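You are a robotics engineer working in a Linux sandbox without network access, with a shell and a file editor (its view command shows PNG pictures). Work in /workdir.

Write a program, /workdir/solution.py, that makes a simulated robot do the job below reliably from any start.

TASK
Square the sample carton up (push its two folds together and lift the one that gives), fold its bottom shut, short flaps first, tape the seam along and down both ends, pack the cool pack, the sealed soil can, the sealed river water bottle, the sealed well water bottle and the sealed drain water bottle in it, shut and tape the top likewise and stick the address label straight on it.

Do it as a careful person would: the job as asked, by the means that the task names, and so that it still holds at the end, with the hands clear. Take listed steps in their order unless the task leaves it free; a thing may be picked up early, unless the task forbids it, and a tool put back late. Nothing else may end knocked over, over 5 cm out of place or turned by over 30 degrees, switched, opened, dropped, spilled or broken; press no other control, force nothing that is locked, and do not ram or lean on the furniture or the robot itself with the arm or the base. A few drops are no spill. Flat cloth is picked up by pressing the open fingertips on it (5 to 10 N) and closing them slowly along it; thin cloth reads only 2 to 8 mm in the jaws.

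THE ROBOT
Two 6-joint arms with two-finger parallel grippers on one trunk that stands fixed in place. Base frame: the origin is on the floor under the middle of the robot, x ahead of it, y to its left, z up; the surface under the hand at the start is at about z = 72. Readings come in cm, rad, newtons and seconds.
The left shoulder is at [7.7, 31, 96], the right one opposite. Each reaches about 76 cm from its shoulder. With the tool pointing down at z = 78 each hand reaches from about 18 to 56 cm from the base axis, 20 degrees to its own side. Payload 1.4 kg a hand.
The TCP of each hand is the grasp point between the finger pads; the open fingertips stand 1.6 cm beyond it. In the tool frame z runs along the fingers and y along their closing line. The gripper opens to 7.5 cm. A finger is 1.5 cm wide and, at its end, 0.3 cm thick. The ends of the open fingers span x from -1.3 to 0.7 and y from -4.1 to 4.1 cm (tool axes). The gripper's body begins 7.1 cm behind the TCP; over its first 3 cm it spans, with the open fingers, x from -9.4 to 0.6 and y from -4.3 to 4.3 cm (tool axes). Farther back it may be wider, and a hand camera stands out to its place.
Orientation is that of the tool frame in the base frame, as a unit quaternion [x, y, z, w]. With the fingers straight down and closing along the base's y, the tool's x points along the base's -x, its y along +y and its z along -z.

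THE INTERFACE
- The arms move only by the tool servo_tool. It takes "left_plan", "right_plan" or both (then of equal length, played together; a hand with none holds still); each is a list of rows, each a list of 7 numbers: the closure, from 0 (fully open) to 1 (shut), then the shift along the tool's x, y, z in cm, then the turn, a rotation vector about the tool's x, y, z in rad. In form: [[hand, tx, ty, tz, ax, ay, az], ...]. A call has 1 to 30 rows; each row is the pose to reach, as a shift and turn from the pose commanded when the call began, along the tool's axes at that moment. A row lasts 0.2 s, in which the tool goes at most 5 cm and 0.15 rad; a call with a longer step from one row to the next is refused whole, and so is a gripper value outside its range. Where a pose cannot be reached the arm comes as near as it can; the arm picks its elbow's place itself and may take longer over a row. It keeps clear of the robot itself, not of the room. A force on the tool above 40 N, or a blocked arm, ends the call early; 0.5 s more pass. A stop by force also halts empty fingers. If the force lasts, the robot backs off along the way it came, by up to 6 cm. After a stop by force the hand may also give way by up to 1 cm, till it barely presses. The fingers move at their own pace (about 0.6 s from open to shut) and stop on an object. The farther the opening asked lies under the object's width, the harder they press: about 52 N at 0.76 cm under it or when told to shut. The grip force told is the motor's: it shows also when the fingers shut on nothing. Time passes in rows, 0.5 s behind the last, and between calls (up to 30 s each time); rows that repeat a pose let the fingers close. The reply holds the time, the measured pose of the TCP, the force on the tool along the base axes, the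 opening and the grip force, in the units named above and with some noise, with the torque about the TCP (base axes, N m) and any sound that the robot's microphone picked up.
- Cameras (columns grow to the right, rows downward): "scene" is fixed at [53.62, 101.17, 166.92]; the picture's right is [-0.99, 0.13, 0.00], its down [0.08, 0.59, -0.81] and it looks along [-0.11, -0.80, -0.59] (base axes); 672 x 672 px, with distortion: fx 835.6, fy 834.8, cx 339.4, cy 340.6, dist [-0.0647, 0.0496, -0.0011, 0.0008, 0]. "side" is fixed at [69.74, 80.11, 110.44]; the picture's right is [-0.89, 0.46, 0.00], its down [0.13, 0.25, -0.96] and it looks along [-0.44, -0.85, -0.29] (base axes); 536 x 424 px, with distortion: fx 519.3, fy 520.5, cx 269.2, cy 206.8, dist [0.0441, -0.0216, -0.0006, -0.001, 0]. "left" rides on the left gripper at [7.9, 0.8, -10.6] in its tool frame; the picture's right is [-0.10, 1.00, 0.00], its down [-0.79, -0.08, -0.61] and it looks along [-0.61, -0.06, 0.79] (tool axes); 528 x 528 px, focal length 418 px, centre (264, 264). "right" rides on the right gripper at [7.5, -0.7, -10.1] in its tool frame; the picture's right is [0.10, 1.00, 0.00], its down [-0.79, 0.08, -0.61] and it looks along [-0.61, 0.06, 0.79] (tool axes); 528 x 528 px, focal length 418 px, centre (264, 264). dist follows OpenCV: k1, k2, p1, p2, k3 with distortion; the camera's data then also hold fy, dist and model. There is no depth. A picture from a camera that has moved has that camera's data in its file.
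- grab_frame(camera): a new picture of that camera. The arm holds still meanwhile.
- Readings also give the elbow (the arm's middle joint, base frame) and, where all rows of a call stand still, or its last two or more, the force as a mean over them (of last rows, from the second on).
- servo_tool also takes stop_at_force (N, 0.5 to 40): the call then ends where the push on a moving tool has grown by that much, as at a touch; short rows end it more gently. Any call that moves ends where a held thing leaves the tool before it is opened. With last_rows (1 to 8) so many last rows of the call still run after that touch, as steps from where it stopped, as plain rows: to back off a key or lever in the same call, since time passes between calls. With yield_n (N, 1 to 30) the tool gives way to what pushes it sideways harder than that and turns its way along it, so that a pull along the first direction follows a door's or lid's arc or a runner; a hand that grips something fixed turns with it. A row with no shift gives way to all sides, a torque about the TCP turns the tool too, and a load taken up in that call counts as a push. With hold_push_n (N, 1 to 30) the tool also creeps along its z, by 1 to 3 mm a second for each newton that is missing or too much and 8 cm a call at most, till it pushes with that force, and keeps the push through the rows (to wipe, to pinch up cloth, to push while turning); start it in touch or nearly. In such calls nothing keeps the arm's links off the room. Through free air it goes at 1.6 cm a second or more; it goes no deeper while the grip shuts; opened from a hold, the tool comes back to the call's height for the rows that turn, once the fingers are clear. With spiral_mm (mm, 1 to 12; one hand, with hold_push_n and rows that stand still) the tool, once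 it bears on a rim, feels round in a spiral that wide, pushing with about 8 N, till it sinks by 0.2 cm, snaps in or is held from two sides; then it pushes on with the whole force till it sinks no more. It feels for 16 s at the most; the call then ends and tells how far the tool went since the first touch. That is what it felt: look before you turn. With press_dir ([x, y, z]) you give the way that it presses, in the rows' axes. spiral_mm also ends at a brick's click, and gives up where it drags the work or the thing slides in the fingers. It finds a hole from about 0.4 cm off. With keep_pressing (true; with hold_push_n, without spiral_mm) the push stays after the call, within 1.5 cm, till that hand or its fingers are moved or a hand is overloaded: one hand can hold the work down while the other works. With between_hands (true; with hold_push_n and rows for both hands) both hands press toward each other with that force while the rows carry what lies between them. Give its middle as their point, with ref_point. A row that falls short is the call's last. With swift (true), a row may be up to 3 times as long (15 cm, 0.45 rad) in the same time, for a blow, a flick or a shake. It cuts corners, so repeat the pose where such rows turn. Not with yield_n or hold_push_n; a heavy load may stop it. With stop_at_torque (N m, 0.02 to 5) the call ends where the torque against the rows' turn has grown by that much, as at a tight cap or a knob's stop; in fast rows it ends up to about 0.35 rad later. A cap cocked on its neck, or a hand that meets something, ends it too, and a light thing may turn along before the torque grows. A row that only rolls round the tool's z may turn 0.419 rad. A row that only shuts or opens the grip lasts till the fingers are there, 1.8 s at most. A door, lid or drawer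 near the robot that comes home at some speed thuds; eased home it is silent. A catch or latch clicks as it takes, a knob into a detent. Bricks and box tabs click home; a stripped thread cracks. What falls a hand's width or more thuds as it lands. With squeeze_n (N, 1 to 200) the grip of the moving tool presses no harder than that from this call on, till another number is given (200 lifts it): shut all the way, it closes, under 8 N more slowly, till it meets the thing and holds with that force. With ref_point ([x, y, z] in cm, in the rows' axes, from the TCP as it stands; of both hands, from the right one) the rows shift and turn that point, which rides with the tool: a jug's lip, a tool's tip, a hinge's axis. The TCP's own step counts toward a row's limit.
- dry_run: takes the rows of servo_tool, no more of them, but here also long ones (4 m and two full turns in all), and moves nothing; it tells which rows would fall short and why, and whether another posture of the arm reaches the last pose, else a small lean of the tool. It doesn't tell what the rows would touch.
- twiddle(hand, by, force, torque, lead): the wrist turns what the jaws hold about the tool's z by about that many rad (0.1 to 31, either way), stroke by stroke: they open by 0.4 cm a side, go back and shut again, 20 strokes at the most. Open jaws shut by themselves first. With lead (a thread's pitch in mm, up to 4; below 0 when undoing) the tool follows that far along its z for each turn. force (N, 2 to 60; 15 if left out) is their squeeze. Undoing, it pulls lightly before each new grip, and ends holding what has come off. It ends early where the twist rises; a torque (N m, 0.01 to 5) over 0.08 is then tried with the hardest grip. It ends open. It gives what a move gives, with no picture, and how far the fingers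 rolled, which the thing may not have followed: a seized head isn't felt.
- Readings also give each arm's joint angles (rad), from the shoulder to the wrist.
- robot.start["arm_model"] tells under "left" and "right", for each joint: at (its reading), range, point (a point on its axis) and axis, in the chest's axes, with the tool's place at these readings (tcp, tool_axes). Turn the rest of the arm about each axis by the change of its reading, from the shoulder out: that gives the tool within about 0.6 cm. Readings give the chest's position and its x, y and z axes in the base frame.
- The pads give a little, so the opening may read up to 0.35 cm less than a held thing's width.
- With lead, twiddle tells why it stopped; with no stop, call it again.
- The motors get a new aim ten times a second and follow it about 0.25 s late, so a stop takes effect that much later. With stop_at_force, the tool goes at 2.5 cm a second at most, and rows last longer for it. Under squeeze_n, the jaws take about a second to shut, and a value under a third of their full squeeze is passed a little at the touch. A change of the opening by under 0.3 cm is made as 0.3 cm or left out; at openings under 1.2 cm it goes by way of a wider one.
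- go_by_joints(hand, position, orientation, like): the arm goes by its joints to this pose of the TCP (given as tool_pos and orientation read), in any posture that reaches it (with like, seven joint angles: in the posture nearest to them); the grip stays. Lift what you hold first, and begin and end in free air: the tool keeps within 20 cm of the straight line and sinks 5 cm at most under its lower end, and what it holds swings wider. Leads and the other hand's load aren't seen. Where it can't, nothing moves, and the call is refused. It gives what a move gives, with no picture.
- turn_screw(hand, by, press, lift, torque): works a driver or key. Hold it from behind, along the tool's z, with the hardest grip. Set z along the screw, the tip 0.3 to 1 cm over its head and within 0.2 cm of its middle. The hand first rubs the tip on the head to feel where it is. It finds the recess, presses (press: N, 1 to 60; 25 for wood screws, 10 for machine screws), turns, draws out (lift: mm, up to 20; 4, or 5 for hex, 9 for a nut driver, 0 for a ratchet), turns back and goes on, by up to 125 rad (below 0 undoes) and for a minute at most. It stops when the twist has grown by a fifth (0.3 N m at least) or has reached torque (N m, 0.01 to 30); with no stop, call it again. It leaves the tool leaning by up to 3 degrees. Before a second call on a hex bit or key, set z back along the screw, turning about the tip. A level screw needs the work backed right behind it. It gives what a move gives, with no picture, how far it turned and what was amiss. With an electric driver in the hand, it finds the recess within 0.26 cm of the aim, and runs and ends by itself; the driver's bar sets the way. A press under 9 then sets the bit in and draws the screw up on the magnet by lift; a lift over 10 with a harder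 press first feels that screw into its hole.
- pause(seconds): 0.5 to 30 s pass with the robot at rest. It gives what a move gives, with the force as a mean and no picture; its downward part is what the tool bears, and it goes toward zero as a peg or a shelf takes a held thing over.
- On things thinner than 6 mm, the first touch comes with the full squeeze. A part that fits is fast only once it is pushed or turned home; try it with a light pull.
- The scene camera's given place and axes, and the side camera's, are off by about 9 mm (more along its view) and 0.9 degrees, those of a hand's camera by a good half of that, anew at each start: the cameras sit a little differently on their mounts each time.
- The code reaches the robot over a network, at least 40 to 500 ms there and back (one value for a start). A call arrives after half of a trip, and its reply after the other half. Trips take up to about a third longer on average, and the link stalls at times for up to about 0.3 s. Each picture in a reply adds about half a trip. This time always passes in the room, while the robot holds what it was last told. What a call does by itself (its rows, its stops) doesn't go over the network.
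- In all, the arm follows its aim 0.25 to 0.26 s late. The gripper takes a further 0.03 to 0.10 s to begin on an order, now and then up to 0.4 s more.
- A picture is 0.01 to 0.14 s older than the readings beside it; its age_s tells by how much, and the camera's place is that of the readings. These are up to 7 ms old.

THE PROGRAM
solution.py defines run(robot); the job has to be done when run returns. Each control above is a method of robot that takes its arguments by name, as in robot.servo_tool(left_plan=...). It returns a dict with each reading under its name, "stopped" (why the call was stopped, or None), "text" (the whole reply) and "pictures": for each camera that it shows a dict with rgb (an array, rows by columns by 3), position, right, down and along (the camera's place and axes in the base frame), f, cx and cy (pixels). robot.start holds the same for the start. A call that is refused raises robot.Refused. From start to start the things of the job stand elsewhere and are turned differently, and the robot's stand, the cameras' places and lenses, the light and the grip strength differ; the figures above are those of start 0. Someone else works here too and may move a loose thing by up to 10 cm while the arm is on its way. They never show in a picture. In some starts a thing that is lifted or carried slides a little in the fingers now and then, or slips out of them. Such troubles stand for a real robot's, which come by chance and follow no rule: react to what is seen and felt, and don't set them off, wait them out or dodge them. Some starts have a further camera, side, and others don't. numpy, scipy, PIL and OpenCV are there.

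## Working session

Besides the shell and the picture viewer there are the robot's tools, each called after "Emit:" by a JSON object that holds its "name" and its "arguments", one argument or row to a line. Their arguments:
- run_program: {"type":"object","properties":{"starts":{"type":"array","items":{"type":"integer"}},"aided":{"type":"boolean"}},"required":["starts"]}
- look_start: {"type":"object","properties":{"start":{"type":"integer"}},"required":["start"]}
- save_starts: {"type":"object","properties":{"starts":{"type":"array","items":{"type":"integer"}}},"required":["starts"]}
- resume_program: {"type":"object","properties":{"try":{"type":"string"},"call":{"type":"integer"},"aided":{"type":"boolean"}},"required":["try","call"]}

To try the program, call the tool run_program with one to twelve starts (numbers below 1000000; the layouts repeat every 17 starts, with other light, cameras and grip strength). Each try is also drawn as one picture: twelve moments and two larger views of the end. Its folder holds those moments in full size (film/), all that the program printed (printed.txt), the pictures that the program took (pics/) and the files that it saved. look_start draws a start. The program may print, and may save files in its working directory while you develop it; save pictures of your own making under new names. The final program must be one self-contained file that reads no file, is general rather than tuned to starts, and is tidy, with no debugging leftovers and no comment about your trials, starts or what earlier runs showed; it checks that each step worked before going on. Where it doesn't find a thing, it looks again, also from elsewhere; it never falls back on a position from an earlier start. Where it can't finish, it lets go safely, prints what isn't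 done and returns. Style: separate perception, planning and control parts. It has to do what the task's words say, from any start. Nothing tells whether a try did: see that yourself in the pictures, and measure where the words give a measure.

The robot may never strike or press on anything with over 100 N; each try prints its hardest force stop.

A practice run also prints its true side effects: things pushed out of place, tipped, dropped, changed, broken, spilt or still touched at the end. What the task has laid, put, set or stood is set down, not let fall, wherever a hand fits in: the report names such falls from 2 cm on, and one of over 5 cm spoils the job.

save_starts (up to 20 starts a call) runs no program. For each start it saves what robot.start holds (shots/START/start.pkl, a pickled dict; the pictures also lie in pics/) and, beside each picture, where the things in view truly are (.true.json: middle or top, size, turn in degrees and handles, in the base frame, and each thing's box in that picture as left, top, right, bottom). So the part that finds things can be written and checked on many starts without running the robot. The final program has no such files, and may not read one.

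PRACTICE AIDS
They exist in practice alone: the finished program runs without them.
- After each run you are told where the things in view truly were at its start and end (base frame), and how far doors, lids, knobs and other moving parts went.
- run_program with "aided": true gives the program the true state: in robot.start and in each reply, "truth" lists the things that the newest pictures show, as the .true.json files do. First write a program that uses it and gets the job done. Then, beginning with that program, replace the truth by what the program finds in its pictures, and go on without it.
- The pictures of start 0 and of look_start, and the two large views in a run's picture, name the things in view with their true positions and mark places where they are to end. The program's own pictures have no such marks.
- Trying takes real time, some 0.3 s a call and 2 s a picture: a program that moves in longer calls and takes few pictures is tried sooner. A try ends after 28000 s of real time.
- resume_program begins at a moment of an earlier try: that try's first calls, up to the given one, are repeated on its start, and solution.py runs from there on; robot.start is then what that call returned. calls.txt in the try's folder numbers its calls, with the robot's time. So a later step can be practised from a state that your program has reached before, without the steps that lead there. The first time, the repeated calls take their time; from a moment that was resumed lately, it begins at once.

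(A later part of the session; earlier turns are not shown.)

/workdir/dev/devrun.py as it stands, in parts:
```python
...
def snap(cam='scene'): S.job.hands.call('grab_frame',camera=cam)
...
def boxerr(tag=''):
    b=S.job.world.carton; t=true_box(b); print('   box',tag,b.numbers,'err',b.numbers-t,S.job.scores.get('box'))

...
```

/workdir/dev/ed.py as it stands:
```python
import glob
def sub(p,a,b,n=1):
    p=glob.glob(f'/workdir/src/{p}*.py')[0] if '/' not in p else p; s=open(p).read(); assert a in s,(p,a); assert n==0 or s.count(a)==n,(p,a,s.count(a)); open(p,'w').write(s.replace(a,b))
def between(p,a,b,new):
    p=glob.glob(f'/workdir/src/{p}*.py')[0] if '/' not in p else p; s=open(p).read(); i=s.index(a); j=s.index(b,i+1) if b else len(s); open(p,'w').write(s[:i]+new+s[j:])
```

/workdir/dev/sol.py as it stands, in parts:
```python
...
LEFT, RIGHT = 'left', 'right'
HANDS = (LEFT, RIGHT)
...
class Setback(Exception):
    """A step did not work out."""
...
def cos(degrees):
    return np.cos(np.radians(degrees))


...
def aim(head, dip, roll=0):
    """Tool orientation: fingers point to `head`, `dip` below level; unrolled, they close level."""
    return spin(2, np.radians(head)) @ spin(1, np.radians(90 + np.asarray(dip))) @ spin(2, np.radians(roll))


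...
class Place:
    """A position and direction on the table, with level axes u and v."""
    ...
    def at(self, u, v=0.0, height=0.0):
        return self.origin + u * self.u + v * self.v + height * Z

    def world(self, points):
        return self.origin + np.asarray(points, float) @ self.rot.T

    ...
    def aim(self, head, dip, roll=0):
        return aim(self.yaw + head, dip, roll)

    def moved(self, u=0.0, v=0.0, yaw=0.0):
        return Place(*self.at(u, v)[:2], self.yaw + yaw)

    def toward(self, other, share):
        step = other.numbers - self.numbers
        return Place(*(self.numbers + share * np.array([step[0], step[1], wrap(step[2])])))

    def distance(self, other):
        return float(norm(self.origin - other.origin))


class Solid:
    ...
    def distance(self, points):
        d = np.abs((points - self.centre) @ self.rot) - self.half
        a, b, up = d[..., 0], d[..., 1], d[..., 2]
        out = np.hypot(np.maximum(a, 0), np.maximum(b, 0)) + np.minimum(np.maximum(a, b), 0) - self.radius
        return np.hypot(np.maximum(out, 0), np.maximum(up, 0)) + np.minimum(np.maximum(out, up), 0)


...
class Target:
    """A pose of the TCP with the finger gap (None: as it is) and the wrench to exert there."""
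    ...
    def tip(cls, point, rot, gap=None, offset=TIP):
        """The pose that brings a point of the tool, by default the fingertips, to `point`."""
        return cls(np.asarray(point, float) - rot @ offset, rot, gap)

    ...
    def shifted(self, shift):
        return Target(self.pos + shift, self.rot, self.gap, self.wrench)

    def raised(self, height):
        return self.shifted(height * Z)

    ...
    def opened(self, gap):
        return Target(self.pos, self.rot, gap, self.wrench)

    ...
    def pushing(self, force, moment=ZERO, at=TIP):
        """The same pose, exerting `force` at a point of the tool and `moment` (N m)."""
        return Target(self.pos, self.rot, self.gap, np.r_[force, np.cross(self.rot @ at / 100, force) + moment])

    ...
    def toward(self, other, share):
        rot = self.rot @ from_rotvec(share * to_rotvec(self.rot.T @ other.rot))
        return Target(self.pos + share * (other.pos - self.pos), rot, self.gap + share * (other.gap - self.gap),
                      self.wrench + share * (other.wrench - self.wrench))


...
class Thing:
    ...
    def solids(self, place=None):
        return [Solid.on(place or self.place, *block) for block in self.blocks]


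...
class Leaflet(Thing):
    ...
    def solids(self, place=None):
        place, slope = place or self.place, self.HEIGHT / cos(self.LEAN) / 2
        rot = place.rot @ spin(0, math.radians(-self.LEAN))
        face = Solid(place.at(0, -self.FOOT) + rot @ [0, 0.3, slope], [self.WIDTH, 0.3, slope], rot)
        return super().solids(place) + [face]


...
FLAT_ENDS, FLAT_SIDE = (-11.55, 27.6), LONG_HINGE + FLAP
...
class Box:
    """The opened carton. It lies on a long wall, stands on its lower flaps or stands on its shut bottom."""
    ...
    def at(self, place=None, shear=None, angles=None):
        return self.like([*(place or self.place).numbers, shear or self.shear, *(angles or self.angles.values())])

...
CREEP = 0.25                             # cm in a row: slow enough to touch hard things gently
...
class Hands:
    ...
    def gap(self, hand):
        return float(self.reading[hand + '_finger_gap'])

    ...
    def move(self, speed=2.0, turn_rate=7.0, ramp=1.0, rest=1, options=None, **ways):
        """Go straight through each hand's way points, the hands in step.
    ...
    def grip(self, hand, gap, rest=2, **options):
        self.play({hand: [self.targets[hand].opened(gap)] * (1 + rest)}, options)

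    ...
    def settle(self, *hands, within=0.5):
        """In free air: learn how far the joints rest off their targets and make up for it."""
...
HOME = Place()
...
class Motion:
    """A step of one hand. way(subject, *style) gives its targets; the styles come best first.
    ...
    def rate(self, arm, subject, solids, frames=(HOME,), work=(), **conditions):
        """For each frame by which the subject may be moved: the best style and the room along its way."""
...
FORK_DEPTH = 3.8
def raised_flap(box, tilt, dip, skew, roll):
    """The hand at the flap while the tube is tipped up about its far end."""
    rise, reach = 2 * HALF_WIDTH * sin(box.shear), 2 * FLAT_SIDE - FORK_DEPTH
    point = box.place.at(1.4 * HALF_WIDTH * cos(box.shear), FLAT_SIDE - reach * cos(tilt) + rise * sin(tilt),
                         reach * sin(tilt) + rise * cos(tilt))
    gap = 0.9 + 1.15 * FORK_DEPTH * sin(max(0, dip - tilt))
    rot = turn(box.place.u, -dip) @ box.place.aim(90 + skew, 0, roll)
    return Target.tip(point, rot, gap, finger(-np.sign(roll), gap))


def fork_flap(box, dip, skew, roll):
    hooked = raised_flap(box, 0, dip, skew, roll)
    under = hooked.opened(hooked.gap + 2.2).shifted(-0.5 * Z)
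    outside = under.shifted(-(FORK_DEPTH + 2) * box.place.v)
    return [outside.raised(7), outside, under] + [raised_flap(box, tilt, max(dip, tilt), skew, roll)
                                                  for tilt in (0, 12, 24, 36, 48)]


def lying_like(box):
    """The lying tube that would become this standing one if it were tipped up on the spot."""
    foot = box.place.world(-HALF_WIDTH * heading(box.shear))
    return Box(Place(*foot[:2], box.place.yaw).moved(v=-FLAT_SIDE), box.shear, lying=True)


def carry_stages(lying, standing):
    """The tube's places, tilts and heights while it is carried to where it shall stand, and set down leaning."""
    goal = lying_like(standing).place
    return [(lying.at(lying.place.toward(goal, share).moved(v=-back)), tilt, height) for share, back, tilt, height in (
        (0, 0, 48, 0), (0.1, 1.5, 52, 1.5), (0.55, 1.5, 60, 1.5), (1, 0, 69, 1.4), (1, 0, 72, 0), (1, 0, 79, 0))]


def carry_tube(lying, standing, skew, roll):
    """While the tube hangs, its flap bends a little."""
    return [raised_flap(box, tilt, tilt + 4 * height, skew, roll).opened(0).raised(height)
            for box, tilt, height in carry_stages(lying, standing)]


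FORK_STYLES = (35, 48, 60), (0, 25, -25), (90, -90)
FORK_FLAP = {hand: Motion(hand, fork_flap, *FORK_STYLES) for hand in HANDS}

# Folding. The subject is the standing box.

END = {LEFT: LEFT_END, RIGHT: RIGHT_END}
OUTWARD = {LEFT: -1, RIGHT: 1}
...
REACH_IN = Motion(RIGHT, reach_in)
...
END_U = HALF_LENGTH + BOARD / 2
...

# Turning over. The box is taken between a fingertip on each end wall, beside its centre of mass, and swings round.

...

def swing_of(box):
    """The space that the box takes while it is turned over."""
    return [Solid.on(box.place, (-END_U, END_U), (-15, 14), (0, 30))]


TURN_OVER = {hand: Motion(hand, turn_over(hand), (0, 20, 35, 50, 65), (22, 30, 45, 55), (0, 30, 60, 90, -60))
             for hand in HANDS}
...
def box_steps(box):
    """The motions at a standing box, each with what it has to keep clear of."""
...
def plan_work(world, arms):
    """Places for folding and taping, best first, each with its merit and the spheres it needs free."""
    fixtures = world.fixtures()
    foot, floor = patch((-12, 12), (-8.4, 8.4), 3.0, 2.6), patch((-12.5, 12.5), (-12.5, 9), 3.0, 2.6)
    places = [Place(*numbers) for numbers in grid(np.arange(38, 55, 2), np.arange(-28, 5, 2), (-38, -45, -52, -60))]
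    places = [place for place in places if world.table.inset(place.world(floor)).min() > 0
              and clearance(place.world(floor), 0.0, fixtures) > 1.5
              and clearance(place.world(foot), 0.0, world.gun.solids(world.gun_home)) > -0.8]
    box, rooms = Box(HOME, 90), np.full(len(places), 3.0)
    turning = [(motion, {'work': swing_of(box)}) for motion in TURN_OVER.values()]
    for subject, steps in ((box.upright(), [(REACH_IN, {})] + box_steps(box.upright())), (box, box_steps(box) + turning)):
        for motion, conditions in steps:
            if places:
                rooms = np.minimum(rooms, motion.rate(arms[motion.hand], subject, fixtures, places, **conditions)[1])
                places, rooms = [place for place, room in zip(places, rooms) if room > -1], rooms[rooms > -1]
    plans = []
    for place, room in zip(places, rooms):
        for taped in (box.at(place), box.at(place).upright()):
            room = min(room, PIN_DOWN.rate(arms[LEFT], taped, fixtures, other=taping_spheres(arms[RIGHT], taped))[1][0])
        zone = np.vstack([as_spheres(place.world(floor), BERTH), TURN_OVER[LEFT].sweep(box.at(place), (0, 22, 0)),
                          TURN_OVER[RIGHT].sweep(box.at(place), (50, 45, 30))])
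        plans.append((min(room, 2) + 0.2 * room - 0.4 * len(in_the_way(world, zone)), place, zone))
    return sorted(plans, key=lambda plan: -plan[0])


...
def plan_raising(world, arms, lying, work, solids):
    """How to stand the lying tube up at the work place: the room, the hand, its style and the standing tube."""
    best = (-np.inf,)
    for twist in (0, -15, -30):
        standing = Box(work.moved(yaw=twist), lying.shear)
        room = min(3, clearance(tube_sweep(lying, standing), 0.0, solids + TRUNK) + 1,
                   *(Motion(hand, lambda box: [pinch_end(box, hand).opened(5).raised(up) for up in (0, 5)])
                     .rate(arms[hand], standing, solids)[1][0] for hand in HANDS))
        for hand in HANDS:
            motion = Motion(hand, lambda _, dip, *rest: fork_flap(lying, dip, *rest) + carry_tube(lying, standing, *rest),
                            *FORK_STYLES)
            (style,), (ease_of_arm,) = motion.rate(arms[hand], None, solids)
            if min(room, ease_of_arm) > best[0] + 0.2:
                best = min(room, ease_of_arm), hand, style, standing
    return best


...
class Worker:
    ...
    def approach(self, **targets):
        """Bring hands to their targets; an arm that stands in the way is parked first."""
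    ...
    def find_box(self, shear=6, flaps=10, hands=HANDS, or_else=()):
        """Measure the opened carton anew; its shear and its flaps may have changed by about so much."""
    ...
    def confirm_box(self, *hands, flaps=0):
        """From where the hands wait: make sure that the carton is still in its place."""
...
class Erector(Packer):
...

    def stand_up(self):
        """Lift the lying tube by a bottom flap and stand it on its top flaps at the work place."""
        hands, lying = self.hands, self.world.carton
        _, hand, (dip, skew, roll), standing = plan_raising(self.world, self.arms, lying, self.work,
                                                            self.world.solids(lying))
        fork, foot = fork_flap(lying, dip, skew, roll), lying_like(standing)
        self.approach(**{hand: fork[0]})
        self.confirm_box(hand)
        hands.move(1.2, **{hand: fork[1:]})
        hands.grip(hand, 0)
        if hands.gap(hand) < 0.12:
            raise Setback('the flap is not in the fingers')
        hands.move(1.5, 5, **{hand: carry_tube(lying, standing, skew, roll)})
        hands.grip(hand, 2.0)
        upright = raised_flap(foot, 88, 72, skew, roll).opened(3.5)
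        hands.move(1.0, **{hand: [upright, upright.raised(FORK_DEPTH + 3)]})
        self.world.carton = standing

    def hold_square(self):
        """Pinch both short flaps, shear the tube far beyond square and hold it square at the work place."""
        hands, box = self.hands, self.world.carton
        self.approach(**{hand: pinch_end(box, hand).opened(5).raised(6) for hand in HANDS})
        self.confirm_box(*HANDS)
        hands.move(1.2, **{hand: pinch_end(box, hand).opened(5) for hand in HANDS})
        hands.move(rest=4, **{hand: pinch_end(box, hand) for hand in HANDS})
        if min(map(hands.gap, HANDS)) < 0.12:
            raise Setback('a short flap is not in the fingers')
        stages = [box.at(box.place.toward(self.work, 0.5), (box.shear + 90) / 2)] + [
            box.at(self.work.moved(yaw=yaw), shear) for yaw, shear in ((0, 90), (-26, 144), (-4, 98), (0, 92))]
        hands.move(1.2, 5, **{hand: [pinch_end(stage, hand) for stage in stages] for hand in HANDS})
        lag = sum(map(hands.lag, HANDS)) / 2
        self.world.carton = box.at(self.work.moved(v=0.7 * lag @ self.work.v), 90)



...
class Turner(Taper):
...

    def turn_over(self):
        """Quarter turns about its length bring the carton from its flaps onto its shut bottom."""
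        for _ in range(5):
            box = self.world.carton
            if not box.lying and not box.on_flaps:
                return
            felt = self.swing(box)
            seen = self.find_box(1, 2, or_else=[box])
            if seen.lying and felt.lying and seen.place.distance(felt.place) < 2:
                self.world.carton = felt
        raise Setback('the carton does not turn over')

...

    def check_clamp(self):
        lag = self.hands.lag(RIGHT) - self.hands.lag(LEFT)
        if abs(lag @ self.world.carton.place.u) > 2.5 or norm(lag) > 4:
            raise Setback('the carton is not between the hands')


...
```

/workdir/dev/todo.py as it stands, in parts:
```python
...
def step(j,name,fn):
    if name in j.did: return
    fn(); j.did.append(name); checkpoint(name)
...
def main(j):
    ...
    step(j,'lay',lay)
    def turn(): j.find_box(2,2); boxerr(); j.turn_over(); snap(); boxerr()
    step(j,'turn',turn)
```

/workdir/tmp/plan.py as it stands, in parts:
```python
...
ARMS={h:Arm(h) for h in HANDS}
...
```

```bash
cd /workdir/dev; python3 - <<'EOF'
from ed import *
sub('f_','2 * FLAT_SIDE - FORK_DEPTH','box.middle + FLAT_SIDE - FORK_DEPTH')
sub('f_','cos(box.shear), FLAT_SIDE - reach','cos(box.shear), box.middle - reach')
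sub('f_',"moved(v=-FLAT_SIDE), box.shear, lying=True)","moved(v=-box.middle), box.shear, True, box.on_flaps)")
sub('f_',"for tilt in (0, 12, 24, 36, 48)]","for tilt in np.linspace(0, hanging_tilt(box) - 8, 5)]")
sub('f_','def fork_flap(','''def hanging_tilt(box):
    """The tilt at which the box hangs in balance from its flap."""
    return 56 if box.on_flaps else 45


def fork_flap(''')
between('f_','    goal = lying_like(standing).place','def carry_tube','''    goal, hanging = lying_like(standing).place, hanging_tilt(lying)
    stages = (0, 0, -8, 0), (0.1, 1.5, -4, 1.5), (0.55, 1.5, 4, 1.5), (1, 0, 13, 1.4), (1, 0, 16, 0), (1, 0, 79 - hanging, 0)
    return [(lying.at(lying.place.toward(goal, share).moved(v=-back)), hanging + tilt, height)
            for share, back, tilt, height in stages]


''')
EOF
./build; cd ../tmp; cat > f8.py <<'EOF'
from plan import *
for W in (Place(42,-12,-60),Place(42,-20,-52),Place(40,-22,-60),Place(44,-22,-60),Place(40,-10,-60)):
  for off in (0,3,6):
    lying=Box(W.moved(v=off),90,True,False); standing=Box(W,90,on_flaps=False); out=[]
    for hand in HANDS:
        m=Motion(hand,lambda _,dip,*rest: fork_flap(lying,dip,*rest)+carry_tube(lying,standing,*rest),(35,48,60,70),(0,25,-25,-45,45),(90,-90))
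        s,r=m.rate(ARMS[hand],None,[]); out.append((s[0],round(r[0],1).item()))
    print(W.numbers,off,out)
EOF
python3 f8.py
```

```text
[ 42. -12. -60.] 0 [((48, -45, 90), 4.3), ((35, 25, 90), 5.3)]
[ 42. -12. -60.] 3 [((35, -45, 90), 5.0), ((35, 25, 90), 8.0)]
[ 42. -12. -60.] 6 [((35, -45, 90), 7.3), ((35, 0, 90), 3.9)]
[ 42. -20. -52.] 0 [((70, -45, 90), -3.0), ((35, 0, 90), 3.2)]
[ 42. -20. -52.] 3 [((70, -45, 90), -0.8), ((35, 0, 90), 5.8)]
[ 42. -20. -52.] 6 [((70, -45, 90), 1.1), ((35, 0, 90), 7.9)]
[ 40. -22. -60.] 0 [((70, -45, 90), 0.2), ((48, 0, 90), 3.1)]
[ 40. -22. -60.] 3 [((70, -45, 90), 1.8), ((35, 0, 90), 3.4)]
[ 40. -22. -60.] 6 [((48, -45, 90), 3.0), ((35, 0, 90), 4.9)]
[ 44. -22. -60.] 0 [((35, -45, 90), -1.7), ((35, 0, 90), 4.4)]
[ 44. -22. -60.] 3 [((35, -45, 90), 0.6), ((35, 0, 90), 6.3)]
[ 44. -22. -60.] 6 [((35, -45, 90), 2.7), ((35, 0, 90), 7.0)]
[ 40. -10. -60.] 0 [((48, -45, 90), 3.1), ((35, 25, 90), 4.6)]
[ 40. -10. -60.] 3 [((35, -45, 90), 3.3), ((35, 25, 90), 5.8)]
[ 40. -10. -60.] 6 [((35, -25, 90), 5.8), ((35, 25, 90), 7.2)]
```

```bash
cd /workdir/dev; python3 - <<'EOF'
from ed import *
between('f_','FORK_STYLES = ','# Folding. The subject','''def raise_box(boxes, dip, skew, roll):
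    """From the first of the boxes, which lies, to the second, which stands."""
    return fork_flap(boxes[0], dip, skew, roll) + carry_tube(*boxes, skew, roll)


FORK_STYLES = (35, 48, 60), (0, 25, -25), (90, -90)
FORK_FLAP = {hand: Motion(hand, fork_flap, *FORK_STYLES) for hand in HANDS}
RAISE_BOX = {hand: Motion(hand, raise_box, *FORK_STYLES) for hand in HANDS}

''')
between('f_','# Turning over. The box','def swing_of','''# Turning over. The box is taken between a fingertip on each end wall, beside its centre of mass, and swings onto
# its far wall. From there it is raised by a flap.

SWING = (-4.0, 11.85), (0.0, 17.7), (1.2, 12.35)                    # the fingertips' way, as (v, height)


def after_swing(place):
    return Box(place.moved(v=SWING[-1][0] + 1.3), 90, lying=True, on_flaps=False)


def pivot(place, hand, v, height, head, dip, roll):
    sign = OUTWARD[hand]
    rot = place.aim(END[hand] + 180 - sign * head, dip, sign * roll)
    return Target.tip(place.at(sign * (END_U + 0.3), v, height), rot, 0)


def turn_over(hand):
    return lambda box, *style: [pivot(box.place, hand, *stop, *style).shifted(OUTWARD[hand] * off * box.place.u)
                                for stop, off in zip(SWING, (3, 0, 0))]


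''')
between('g_layout',"            motion = Motion(hand, lambda _, dip","            if min(room, ease_of_arm)","            (style,), (ease_of_arm,) = RAISE_BOX[hand].rate(arms[hand], (lying, standing), solids)\n")
sub('g_layout',"    for subject, steps in ((box.upright(), [(REACH_IN, {})] + box_steps(box.upright())), (box, box_steps(box) + turning)):",
"""    for subject, steps in ((box.upright(), [(REACH_IN, {})] + box_steps(box.upright())), (box, box_steps(box) + turning),
                           ((after_swing(HOME), box.upright()), [(RAISE_BOX[RIGHT], {})])):""")
between('l_','    def stand_up(self):','    def hold_square','''    def stand_up(self):
        """Stand the lying tube on its top flaps at the work place."""
        lying = self.world.carton
        room, hand, style, standing = plan_raising(self.world, self.arms, lying, self.work, self.world.solids(lying))
        if room < -1:
            raise Setback('no room to stand the carton up')
        self.raise_by_flap(hand, standing, *style)

    def raise_by_flap(self, hand, standing, dip, skew, roll):
        """Lift the lying carton by its uppermost flap, carry it to its place and set it down on end."""
        hands, lying = self.hands, self.world.carton
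        fork = fork_flap(lying, dip, skew, roll)
        self.approach(**{hand: fork[0]})
        self.confirm_box(hand)
        hands.move(1.2, **{hand: fork[1:]})
        hands.grip(hand, 0)
        if hands.gap(hand) < 0.12:
            raise Setback('the flap is not in the fingers')
        hands.move(1.5, 5, **{hand: carry_tube(lying, standing, skew, roll)})
        hands.grip(hand, 2.0)
        upright = raised_flap(lying_like(standing), 88, 72, skew, roll).opened(3.5)
        hands.move(1.0, **{hand: [upright, upright.raised(FORK_DEPTH + 3)]})
        self.world.carton = standing

''')
between('o_','    def turn_over(self):','    def check_clamp','''    def lay_on_side(self):
        """Lift the box between two fingertips, so that it swings from its flaps onto its far wall."""
        hands, box = self.hands, self.world.carton
        styles = {hand: self.style(TURN_OVER[hand], box, work=swing_of(box)) for hand in HANDS}

        def clamp(place, stop, off=0.0, squeeze=0.0, lift=0.0):
            return {hand: pivot(place, hand, *stop, *styles[hand]).shifted(sign * off * place.u)
                    .pushing(lift * Z - sign * squeeze * place.u) for hand, sign in OUTWARD.items()}

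        start, top, end = SWING
        self.approach(**clamp(box.place, start, off=4.5))
        self.confirm_box(*HANDS)
        hands.move(1.2, **clamp(box.place, start, off=1.5))
        hands.settle(*HANDS, within=0.3)
        hands.move(CREEP, **clamp(box.place, start))
        hands.move(ramp=0.7, **clamp(box.place, start, squeeze=self.SQUEEZE))
        for place, stop in ((box.place, top), (self.work, np.add(end, (0, 1)))):
            self.check_clamp()
            hands.move(0.5, 3, rest=3, **clamp(place, stop, squeeze=self.SQUEEZE, lift=self.CARTON_WEIGHT / 2))
        hands.move(CREEP, **clamp(self.work, np.add(end, (0, -0.3)), squeeze=self.SQUEEZE))
        hands.move(ramp=0.7, **clamp(self.work, end))
        felt = after_swing(self.work.moved(v=sum(map(hands.lag, HANDS)) @ self.work.v / 2))
        hands.move(0.8, **clamp(self.work, end, off=4.5))
        self.world.carton = felt
        seen = self.find_box(1, 2, or_else=[box])
        if not seen.lying:
            raise Setback('the carton has not swung round')
        if seen.place.distance(felt.place) < 2:
            self.world.carton = seen.at(seen.place.toward(felt.place, 0.5))

    def set_upright(self):
        """Stand the lying box on its shut bottom at the work place."""
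        lying, standing = self.world.carton, Box(self.work, 90, on_flaps=False)
        self.raise_by_flap(RIGHT, standing, *self.style(RAISE_BOX[RIGHT], (lying, standing)))
        if self.find_box(1, 6, or_else=[lying]).lying:
            raise Setback('the carton does not stand')

''')
sub('./todo.py',"""    def turn(): j.find_box(2,2); boxerr(); j.turn_over(); snap(); boxerr()
    step(j,'turn',turn)""","""    def turn(): j.find_box(2,2); boxerr(); j.lay_on_side(); snap(); boxerr()
    step(j,'turn',turn)
    def up(): j.set_upright(); snap(); boxerr()
    step(j,'up',up)""")
EOF
./build; cat devrun.py; cat ../src/k_items.py ../src/h_items.py
```

```text
"""dev harness: logging, checkpoints, truth. dev/todo.py: RESUME=(try,call) or None; main(job)"""
import sys,os,glob,pickle,shutil,traceback,time
import sol
from sol import *
np.set_printoptions(precision=1,suppress=True,linewidth=200)
class S: n=0; truth={}; last={}; job=None; free=[]; pics=False; watch=False; shown={}; at=np.zeros(5)
short=lambda n:n.replace('sample ','').replace('sealed ','').replace('red ','').replace('carton leaflet','leaflet')
def note(r):
    if 'truth' in r: S.last={short(x['name']):x for x in r['truth']}; S.truth.update(S.last)
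f=lambda v,n=1:','.join(f'{x:.{n}f}' for x in v)
def where():
    fr=[x for x in traceback.extract_stack() if x.filename.endswith(('sol.py','todo.py')) and x.name not in ('call','send','play','move','follow','grip','take','relax','settle','travel','main','<lambda>')]
    return f'{fr[-1].name}:{fr[-1].lineno}' if fr else 'todo'
_call,_send=Hands.call,Hands.send
def call(s,name,**k):
    S.n+=1; r=_call(s,name,**k); note(r); S.reply=r
    if name=='grab_frame' and S.pics: print(f'#{S.n} pic',k['camera'],where())
    return r
def send(s,rows,opt):
    err=''
    try: _send(s,rows,opt)
    except Stopped as e: err='STOP '+str(e)[:90]; raise
    finally:
        out=[]
        for h,(_,_,g) in rows[-1].items():
            p=s.pose(h); out.append(f"{h[0].upper()} {f(g.point(),0)} e{f(p.point()-g.point())} a{np.degrees(norm(to_rotvec(p.rot@g.rot.T))):.0f} g{s.gap(h):.1f}"+(f' F{f(g.wrench[:3],0)}' if g.wrench.any() else ''))
            if not g.wrench.any() and not s.loads[h].weight and not err: S.free.append((h,s.arms[h].solve(*s.command[h])[0],s.read_joints(h),s.drag[h].copy(),where()))
            if h==RIGHT and s.loads[h].weight>3 and isinstance(S.job.world.carton,Box): b=S.job.world.carton; out.append('roller '+f(b.place.local(p.point(HELD_ROLLER))-b.top*Z)+roller_truth(b))
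        x=[l[:110] for l in S.reply['text'].split('\n') if not l.startswith(('t:','stops so far','stopped in','left_','right_','chest','left joints allow','right joints allow'))]
        print(f'#{S.n}',where(),' | '.join(out),err,*x)
        if S.watch and 'carton' in S.last: flaps(True)
Hands.call,Hands.send=call,send
mark=lambda r:[r['t']/20,*r['left_tool_pos'],*r['right_tool_pos'],*r['left_orientation'],*r['right_orientation']]
def lookup(r):
    best=(9e9,)
    for p in sorted(glob.glob('/workdir/runs/*/state/index.txt')):
        for l in open(p):
            n,*m=map(float,l.split()); d=norm(np.array(m)-mark(r))
            if d<best[0]+.002: best=d,p.replace('index.txt',f'{int(n)}.pkl'),int(n)
    print('resume',best); return best[1:]
def checkpoint(tag=''):
    os.makedirs('state',exist_ok=True); h=S.job.hands; r,h.robot=h.robot,None; h.reading={k:v for k,v in h.reading.items() if k!='pictures'}
    pickle.dump((S.job.__dict__,S.truth,S.last),open(f'state/{S.n}.pkl','wb')); h.robot=r
    open('state/index.txt','a').write(' '.join(map(str,[S.n,*mark(h.reading)]))+'\n'); print(f'== checkpoint {S.n} {tag} t={h.reading["t"]:.0f}')
def snap(cam='scene'): S.job.hands.call('grab_frame',camera=cam)
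def say(*a): print(*a); print(*a,file=S.out)
def off(thing):
    x=S.truth.get(thing.name)
    if x is None or thing.place is None: return np.full(3,np.nan)
    d=thing.place.numbers-[*x['centre'][:2],x['yaw']]; return np.r_[d[:2],wrap(d[2],thing.period) if thing.period else 0]
def flaps(news=False):
    c=S.truth['carton']; s=f"   T {c['centre']} yaw {c['yaw']:.0f} tilt {c['tilt']}{'' if 'carton' in S.last else ' (old)'} |"
    for k,x in sorted(S.last.items()):
        if 'now' in x and k.startswith('carton'):
            w=k.split()[1:]; key=w[0][0].upper()+w[1][0]
            if not news or abs(S.shown.get(key,0)-x['now'])>1.5: s+=' '+key+f"={x['now']:.0f}"; S.shown[key]=x['now']
    now=np.r_[c['centre'],c['yaw']/4,c['tilt']/4]
    if not news or not s.endswith('|') or norm(now-S.at)>.35: print(s); S.at=now
def run(robot):
    for n in ('todo','sol'): shutil.copy(f'/workdir/dev/{n}.py',f'{n}_copy.py')
    S.out=sys.stdout; sys.stdout=open('log.txt','w',buffering=1)
    import todo
    try:
        cls=getattr(sol,'Job',Worker)
        if robot.start.get('t',1)>0.01:
            p,n=lookup(robot.start); d,S.truth,S.last=pickle.load(open(p,'rb'))
            S.job=cls.__new__(cls); S.job.__dict__.update(d); S.job.hands.robot=robot; S.n=n
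        else: S.job=cls(robot); note(robot.start)
        todo.main(S.job)
    except Exception:
        say('ABORT',''.join(traceback.format_exception(*sys.exc_info())[-3:])[-600:])
        try: snap()
        except Exception: pass
    finally:
        checkpoint('end'); pickle.dump(S.free,open('free.pkl','wb')); sys.stdout=S.out
def true_box(box):
    T=S.truth; c={k:np.array(T['carton'+k]['centre']) if 'carton'+k in S.last else None for k in ('',' back wall',' left wall',' right wall')}
    f,b,l,r=c.values(); yaw=T['carton']['yaw']
    if box.lying:
        sh=[x['now'] for k,x in S.last.items() if k in('carton left wall','carton right wall')]
        return np.array([*T['carton']['centre'][:2],yaw,sh[0] if sh else np.nan,0,0,0,0])
    mid=(f+b)/2 if f is not None and b is not None else (l+r)/2 if l is not None and r is not None else np.full(3,np.nan)
    yaw=box.place.yaw+wrap(yaw-box.place.yaw,180); sh=[x['now'] for k,x in S.last.items() if k in('carton left wall','carton right wall')]
    s=(bearing(b-f)-yaw)%180 if f is not None and b is not None else np.nan
    end='bottom' if box.on_flaps else 'top'; names=('right','back','left','front') if box.on_flaps else ('right','front','left','back')
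    return np.array([*mid[:2],yaw,s]+[S.last.get(f'carton {n} {end} flap',{}).get('now',np.nan) for n in names])
def boxerr(tag=''):
    b=S.job.world.carton; t=true_box(b); print('   box',tag,b.numbers,'err',b.numbers-t,S.job.scores.get('box'))

def roller_truth(b): return ''

class Packer(Worker):
    """Moving the items about."""

    def take_item(self, carry):
        """Pick an item up. Returns False if it no longer stands where the carry was planned for."""
        hands, item, hand = self.hands, carry.item, carry.hand
        self.park(OTHER[hand])
        self.travel(hand, carry.pick().raised(HOVER[0]).backed(HOVER[1]))
        place = sight(item, self.eyes.take(hand))
        if place is None:
            self.find(item)
            return False
        moved, item.place = place.distance(item.place), place
        if moved > 2:
            return False
        grip = carry.pick()
        hands.move(1.5, **{hand: [grip.raised(HOVER[0] / 2).backed(HOVER[1] / 2), grip]})
        hands.settle(hand)
        hands.grip(hand, 0)
        if abs(hands.gap(hand) - item.width) > 0.7:
            raise Setback(f'the {item.name} is not in the fingers')
        hands.loads[hand] = item_load(item, grip)
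        hands.move(1.5, **{hand: grip.raised(9).opened(0)})
        return True

    def set_item(self, carry, in_box):
        hands, item, hand, end = self.hands, carry.item, carry.hand, carry.setting().opened(0)
        inward = (self.world.carton.place.origin - carry.foot) * [0.14, 0.14, 0]
        way = [end.raised(19).shifted(inward), end.raised(10).shifted(inward), end.raised(5)] if in_box else [end.raised(9)]
        self.travel(hand, way[0], without=(item,))
        hands.move(**{hand: way + [end.raised(1.2)]})
        hands.settle(hand)
        if hands.gap(hand) < item.width - 0.8:
            raise Setback(f'the {item.name} has slipped out')
        hands.move(CREEP, **{hand: end.raised(-0.4)})
        hands.loads[hand] = Load()
        item.place = Place(*carry.foot[:2], carry.set_head - carry.turned)
        item.place.origin[2] = carry.foot[2]
        gap = item.width + (1.2 if in_box else GRIP_SLACK)
        hands.move(**{hand: end})
        hands.grip(hand, gap)
        away = way[::-1] if in_box else [end.raised(HOVER[0]).backed(HOVER[1])]
        hands.move(2.5, **{hand: [target.opened(gap) for target in away]})

    def bring(self, item, goal_for, zone=NO_SPHERES, pinned=()):
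        """Bring an item to a goal, by way of another spot if need be; items in the way are moved first."""
        world = self.world
        for _ in range(8):
            goal = goal_for(item)
            carry = plan_bringing(world, self.arms, item, goal, pinned)
            if carry is None:
                break
            blockers = carry.blockers(world, self.arms)
            if blockers and len(pinned) < 2:
                self.put_aside(blockers[0], np.vstack([zone, carry.sweep(self.arms)]), (*pinned, item))
                continue
            if self.take_item(carry):
                self.set_item(carry, goal.in_box and carry.final)
                if carry.final:
                    return
        raise Setback(f'no way to move the {item.name}')

    def put_aside(self, item, zone, pinned=()):
        box = Box(self.work, 90).upright().solids()
        self.bring(item, lambda _: table_goal(self.world, self.arms, item, zone, item.place.origin, box), zone, pinned)

    def clear(self, zone):
        """Move all items out of the spheres that the work needs."""
        for _ in range(8):
            for item in in_the_way(self.world, zone)[:1]:
                self.put_aside(item, zone)

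    def pack(self):
        world = self.world
        while world.items:
            item = world.items[0]
            self.bring(item, lambda _: box_goal(world, self.arms, item))
            world.packed.append(world.items.pop(0))



# ---- carrying the items

DIPS = np.array([90, 100, 110, 80, 72, 64, 56, 48, 40, 31, 22])
HEADS = np.arange(0, 360, 20)
GRIP_SLACK = 1.8                         # how much wider than an item the fingers open
EXTRA_CARRY = 0.6                        # the room (cm) that one more carry is worth
HOVER = 4, 5                             # how far the hand waits over an item, and back along the fingers
NO_SPHERES = np.zeros((0, 4))
SLOTS = {'cool pack': (0, 0, 0), 'soil can': (0, 0, 2.4), 'river water bottle': (-9.2, 0, 0),
         'well water bottle': (9.2, 0, 0), 'drain water bottle': (0, -5.7, 0)}


def at_item(item, foot, head, dip):
    """The open hand at an item, over this point of its foot."""
    return Target.tip(foot + (item.grip_height + PAD[2]) * Z, aim(head, dip), item.width + GRIP_SLACK, PAD)


def item_load(item, grip):
    points = item.place.world(grid((-item.reach, 0, item.reach), (0,), np.linspace(0.3, 0.8, 2) * item.height))
    return Load(item.weight, in_hand(grip, points.mean(0)), as_spheres(in_hand(grip, points), item.width / 2))


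def rate_grips(arms, hand, item, feet, heads, solids, work=(), able=True):
    """The room for a hand at an item and over it, for each foot point, heading and dip."""
    rot = aim(np.asarray(heads, float)[:, None], DIPS)
    pos = np.asarray(feet)[:, None, None] + (item.grip_height + PAD[2]) * Z - rot @ PAD
    rot, room = np.broadcast_to(rot, pos.shape + (3,)), np.where(able, 2.5, -9.0) + 0 * pos[..., 0]
    other = arms[OTHER[hand]].spheres(PARKED, FULL_GAP)[::4], RADII[::4] + 4
    for lift, back in ((0, 0), (4, 0), (8, 0), (19, 0)) if work else ((0, 0), HOVER, (9, 0)):
        able = room > -1
        poses = pos[able] + lift * Z - back * rot[able][..., 2], rot[able], item.width + (1.2 if work else GRIP_SLACK)
        room[able] = np.minimum(room[able], ease(arms[hand], *poses, solids, other=other))
        if work:
            room[able] = np.minimum(room[able], 1 + room_at_work(*poses, work))
    return room - np.abs(DIPS - 90) / 150


class Goal:
    """Where an item may be set down: foot points, headings, and each hand's room for them at each dip."""

    def __init__(self, feet, heads, rooms, in_box=False):
        self.feet, self.heads, self.rooms, self.in_box = feet, heads, rooms, in_box


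def table_goal(world, arms, item, zone, near, solids=()):
    """Spots on the table that are clear of a zone, the better the nearer to a point."""
    feet = grid(np.arange(18, 74, 2), np.arange(-50, 60, 2), [TABLE_Z])
    feet, radius = feet[world.table.inset(feet) > 3], item.width / 2 + 0.4
    points = feet[:, None, None] + heading(HEADS)[:, None] * np.unique([-item.reach, 0, item.reach])[:, None]
    solids, low = [*world.solids(item), *solids], zone[zone[:, 2] - zone[:, 3] < TABLE_Z + item.height + 1.8]
    free = (world.table.inset(points).min(-1) > radius + 1) & (clearance(points + Z, radius, solids) > 1.8)
    for index in np.flatnonzero(free.any(1)) if len(low) else ():
        free[index] &= separation(points[index, ..., :2], np.full(points.shape[2], radius), low[:, :2], low[:, 3]) > 2
    order = [index for index in norm(feet - near).argsort() if free[index].any()]
    order = order[:120:2] + order[120::6]
    detour = norm(feet[order] - near)[:, None, None] / 60
    return Goal(feet[order], HEADS, {hand: rate_grips(arms, hand, item, feet[order], HEADS, solids,
                                                      able=free[order, :, None]) - detour for hand in HANDS})


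def box_goal(world, arms, item):
    """An item's slot in the box."""
    box, (u, v, height) = world.carton, SLOTS[item.name]
    feet, heads = [box.place.at(u, v, BOARD * 2 + height)], box.place.yaw + np.arange(0, 360, 180 if item.period else 15)
    work = box.panels() + [solid for other in world.packed for solid in other.solids()]
    return Goal(feet, heads, {hand: rate_grips(arms, hand, item, feet, heads, world.solids(item, box), work, DIPS > 70)
                              for hand in HANDS}, True)


class Carry:
    """How a hand takes an item and sets it down: at the same dip, so that the item stays upright."""

    def __init__(self, item, hand, dip, shift, pick_head, foot, set_head, merit):
        self.item, self.hand, self.dip, self.shift, self.merit = item, hand, dip, shift, merit
        self.turned = pick_head - item.place.yaw
        self.foot, self.set_head, self.final = foot, set_head, True

    def pick(self):
        head = self.item.place.yaw + self.turned
        return at_item(self.item, self.item.place.origin + self.shift * heading(head), head, self.dip)

    def setting(self):
        return at_item(self.item, self.foot + self.shift * heading(self.set_head), self.set_head, self.dip)

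    def sweep(self, arms):
        """The spheres of the arm while it takes the item."""
        pick, arm = self.pick(), arms[self.hand]
        centres = arm.spheres(arm.solve(pick.pos + np.outer((0, 4), Z), pick.rot)[0], pick.gap).reshape(-1, 3)
        return np.c_[centres, np.resize(RADII, len(centres))]

    def blockers(self, world, arms):
        return [other for other in world.items
                if other is not self.item and room_for(self.sweep(arms), other.solids()) < 0.6]


def plan_carry(world, arms, item, goal, pinned):
    """The best single carry to a goal. Other items may have to give way first, but not the pinned ones."""
    best, fixed = None, world.solids(item, *(other for other in world.items if other not in pinned))
    takes = grid((0,), HEADS) if not item.period else grid(
        (0,) if goal.in_box else (0, -item.reach), item.place.yaw + np.array([0, 180]))
    for hand in HANDS if len(goal.feet) else ():
        sets = goal.rooms[hand].reshape(-1, len(DIPS))
        for shift, head in takes:
            at = [item.place.origin + shift * heading(head)], [head]
            bare, amid = (rate_grips(arms, hand, item, *at, solids)[0, 0] for solids in (fixed, world.solids(item)))
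            for dip in np.flatnonzero(np.minimum(bare, sets.max(0)) > -0.8):
                foot, turn_to = np.unravel_index(sets[:, dip].argmax(), goal.rooms[hand].shape[:2])
                carry = Carry(item, hand, DIPS[dip], shift, head, goal.feet[foot], goal.heads[turn_to], 0)
                count = len(carry.blockers(world, arms))
                rooms = np.array([(bare if count else amid)[dip], sets[:, dip].max()])
                carry.merit = 0.8 * rooms.min() + 0.1 * rooms.sum() + shift / 12 - 1.3 * EXTRA_CARRY * count
                if not best or carry.merit > best.merit:
                    best = carry
    return best


def plan_bringing(world, arms, item, goal, pinned=()):
    """The next carry that brings an item to a goal: at once, or to a spot where it can be taken better."""
    if not len(goal.feet):
        return None
    direct, ends = plan_carry(world, arms, item, goal, pinned), {hand: goal.rooms[hand].max((0, 1)) for hand in HANDS}
    if direct and direct.merit > np.max(list(ends.values())) - EXTRA_CARRY:
        return direct
    spots = table_goal(world, arms, item, NO_SPHERES, (item.place.origin + world.carton.place.at(-20, -15)) / 2)
    onward = np.max([np.minimum(spots.rooms[hand], ends[hand]) for hand in HANDS], (0, 3), initial=-9)
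    onward = np.maximum(onward, np.minimum(spots.rooms[LEFT][..., 0], 0))
    onward = np.maximum(onward, np.roll(onward, len(HEADS) // 2, 1)) if item.period else onward.max(1, keepdims=True)
    spots.rooms = {hand: np.minimum(rooms, onward[..., None]) + 0.1 * (rooms - 2) for hand, rooms in spots.rooms.items()}
    relay = plan_carry(world, arms, item, spots, pinned)
    if not relay or (direct and direct.merit > relay.merit - EXTRA_CARRY):
        return direct
    relay.final = False
    return relay
```

Emit:
{"name": "resume_program", "arguments": {
  "try": "092_start0",
  "call": 292,
  "aided": true
}}

```text
start 0: the program ran to its end; ended at 841 s after 35 calls; force stops 0; side effects: none; picture: runs/097_start0/film.png
truly, at the start (base frame, cm): sample carton middle [33.1, -17.5, 72.2], turned -135.0 degrees; cool pack middle [42.3, 8.6, 73.2], turned 6.0 degrees; sample carton inside top [29.9, -14.4, 80.3], turned -135.0 degrees; sealed soil can middle [56.1, 17.0, 73.6], turned 168.0 degrees; sealed river water bottle middle [47.8, 19.6, 75.8], turned -160.0 degrees; sealed well water bottle middle [51.8, 4.6, 75.8], turned -162.0 degrees; sealed drain water bottle middle [63.6, 8.0, 75.8], turned 31.0 degrees; address label middle [61.7, -6.6, 79.5], turned -135.0 degrees; sample carton left top flap middle [41.8, -21.2, 72.8], turned to 0.0 degrees (shut 90.0, open 0.0); sample carton front top flap middle [39.5, -24.0, 72.2], turned to 0.0 degrees (shut 90.0, open 0.0); sample carton left wall middle [35.6, -15.1, 72.8], turned to 2.0 degrees (shut 90.0, open 0.0); sample carton back top flap middle [28.2, -35.3, 73.1], turned to 0.0 degrees (shut 90.0, open 0.0); sample carton left bottom flap middle [29.4, -8.9, 72.8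], turned to 0.0 degrees (shut 90.0, open 0.0); sample carton back wall middle [21.8, -28.8, 73.1], turned to 178.0 degrees (shut 90.0, open 0.0); sample carton front bottom flap middle [26.6, -11.1, 72.2], turned to 0.0 degrees (shut 90.0, open 0.0); sample carton back bottom flap middle [15.3, -22.4, 73.1], turned to 0.0 degrees (shut 90.0, open 0.0)
truly, at the end (base frame, cm): sample carton middle [48.6, -8.3, 77.2], turned -59.0 degrees; cool pack middle [64.6, -33.7, 73.2], turned 41.0 degrees; sealed soil can middle [56.1, 17.0, 73.6], turned 168.0 degrees; sealed river water bottle middle [47.8, 19.6, 75.8], turned -160.0 degrees; sealed well water bottle middle [48.0, 13.6, 75.8], turned -166.0 degrees; sealed drain water bottle middle [63.6, 8.0, 75.8], turned 31.0 degrees; address label middle [61.7, -6.6, 79.5], turned -135.0 degrees; sample carton left top flap middle [35.6, -2.5, 86.0], turned to -1.0 degrees (shut 90.0, open 0.0); sample carton left wall middle [35.6, -2.6, 77.2], turned to 89.6 degrees (shut 90.0, open 0.0); sample carton left bottom flap middle [37.7, -6.0, 72.6], turned to 89.8 degrees (shut 90.0, open 0.0); sample carton front top flap middle [48.5, -8.4, 86.4], turned to 1.5 degrees (shut 90.0, open 0.0); sample carton back top flap middle [34.7, -16.8, 86.4], turned to 0.3 degrees (shut 90.0, open 0.0); sample carton front bottom flap middle [45.1, -10.4, 72.2], turned to 90.1 degrees (shut 90.0, open 0.0); sample carton back wall middle [34.6, -16.8, 77.2], turned to 90.4 degrees (shut 90.0, open 0.0); sample carton back bottom flap middle [38.1, -14.7, 72.2], turned to 90.1 degrees (shut 90.0, open 0.0); sample carton right bottom flap middle [45.5, -19.1, 72.6], turned to 89.8 degrees (shut 90.0, open 0.0)
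truly, parts that move: sample carton left top flap turns from 90 (shut) to 0 (open) degrees: 0 at the start, -1 to 0 on the way, -1 at the end; sample carton front top flap turns from 90 (shut) to 0 (open) degrees: 0 at the start, -0.8 to 3.3 on the way, 1.5 at the end; sample carton left wall turns from 90 (shut) to 0 (open) degrees: 2 at the start, 2 to 89.6 on the way, 89.6 at the end; sample carton back top flap turns from 90 (shut) to 0 (open) degrees: 0 at the start, 0 to 0.3 on the way, 0.3 at the end; sample carton left bottom flap turns from 90 (shut) to 0 (open) degrees: 0 at the start, 0 to 90 on the way, 89.8 at the end; sample carton back wall turns from 90 (shut) to 0 (open) degrees: 178 at the start, 90.4 to 178 on the way, 90.4 at the end; sample carton front bottom flap turns from 90 (shut) to 0 (open) degrees: 0 at the start, 0 to 90.2 on the way, 90.1 at the end; sample carton back bottom flap turns from 90 (shut) to 0 (open) degrees: 0 at the start, 0 to 90.3 on the way, 90.1 at the end
```

```bash
cd /workdir; dev/lq 097_start0 60 170
```

```text
resume (np.float64(0.16834785415917755), '/workdir/runs/092_start0/state/292.pkl', 292)
   T [36.1, -16.8, 85.1] yaw -55 tilt 90 | Bb=90 Bw=90 Fb=90 Lb=90 Lw=90 Rb=90 Rw=90
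   box  [ 42.1 -12.6 -56.2  91.1  90.1  90.8  90.   90.2] err [-0.8 -0.4 -1.2  1.5  0.1  0.5  0.   0. ] (np.float64(0.9), 2)
#296 approach:2148 L 29,-1,84 e-0.8,0.3,-1.1 a2 g0.0 
#303 lay_on_side:2770 L 31,-3,84 e-0.0,-0.2,0.1 a0 g0.0 | R 46,-26,84 e0.2,0.3,-0.2 a1 g0.0 
#305 lay_on_side:2772 L 32,-5,84 e-0.1,-0.2,-0.0 a0 g0.0 | R 46,-25,84 e-0.0,-0.0,-0.2 a0 g0.0 
#306 lay_on_side:2773 L 32,-5,84 e0.1,-0.4,0.1 a1 g0.0 F3,-4,0 | R 46,-25,84 e-0.2,0.4,-0.0 a1 g0.0 F-3,4,0 
#307 lay_on_side:2776 L 35,-2,90 e0.4,-0.2,0.2 a1 g0.0 F3,-4,0 | R 49,-23,90 e-0.3,0.3,0.5 a1 g0.0 F-3,4,0 
   T [42.0, -12.4, 94.1] yaw -56 tilt 163 |
#308 lay_on_side:2776 L 37,-1,85 e0.2,-0.3,0.1 a1 g0.0 F3,-4,0 | R 49,-22,85 e-0.4,0.4,0.3 a2 g0.0 F-3,4,0 
   T [43.7, -10.7, 89.6] yaw -60 tilt 176 |
#309 lay_on_side:2777 L 37,-1,84 e0.3,-0.3,0.4 a2 g0.0 F3,-4,0 | R 49,-22,84 e-0.2,0.4,0.3 a1 g0.0 F-3,4,0 
   T [44.0, -10.7, 88.7] yaw -60 tilt 179 |
#310 lay_on_side:2778 L 37,-1,84 e-0.1,-0.1,-0.3 a1 g0.0 | R 49,-22,84 e-0.3,0.3,-0.1 a1 g0.0 
#311 lay_on_side:2780 L 35,3,84 e-0.0,0.0,-0.2 a0 g0.0 | R 51,-26,84 e0.2,0.0,0.3 a1 g0.0 
   box  [ 43.4 -11.2 -60.2  90.9   5.5   7.4  -0.7   7.2] err [-0.6 -0.6 -0.2  1.3  5.5  7.4 -0.7  7.2] (np.float64(0.7871148459383753), 2)
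== checkpoint 315 turn t=810
   T [53.5, -5.1, 88.1] yaw -59 tilt 142 |
   T [48.6, -8.2, 79.7] yaw -59 tilt 99 | Ft=3
   T [48.8, -8.0, 79.0] yaw -59 tilt 96 | Ft=2
   T [48.6, -8.3, 77.2] yaw -59 tilt 90 |
   box  [ 41.  -13.1 -59.7  92.4   4.4   5.    3.    3.7] err [-0.6 -0.6 -0.7  2.1  nan  3.5  4.   3.4] (np.float64(0.96), 2)
== checkpoint 327 up t=839
== checkpoint 327 end t=839
```

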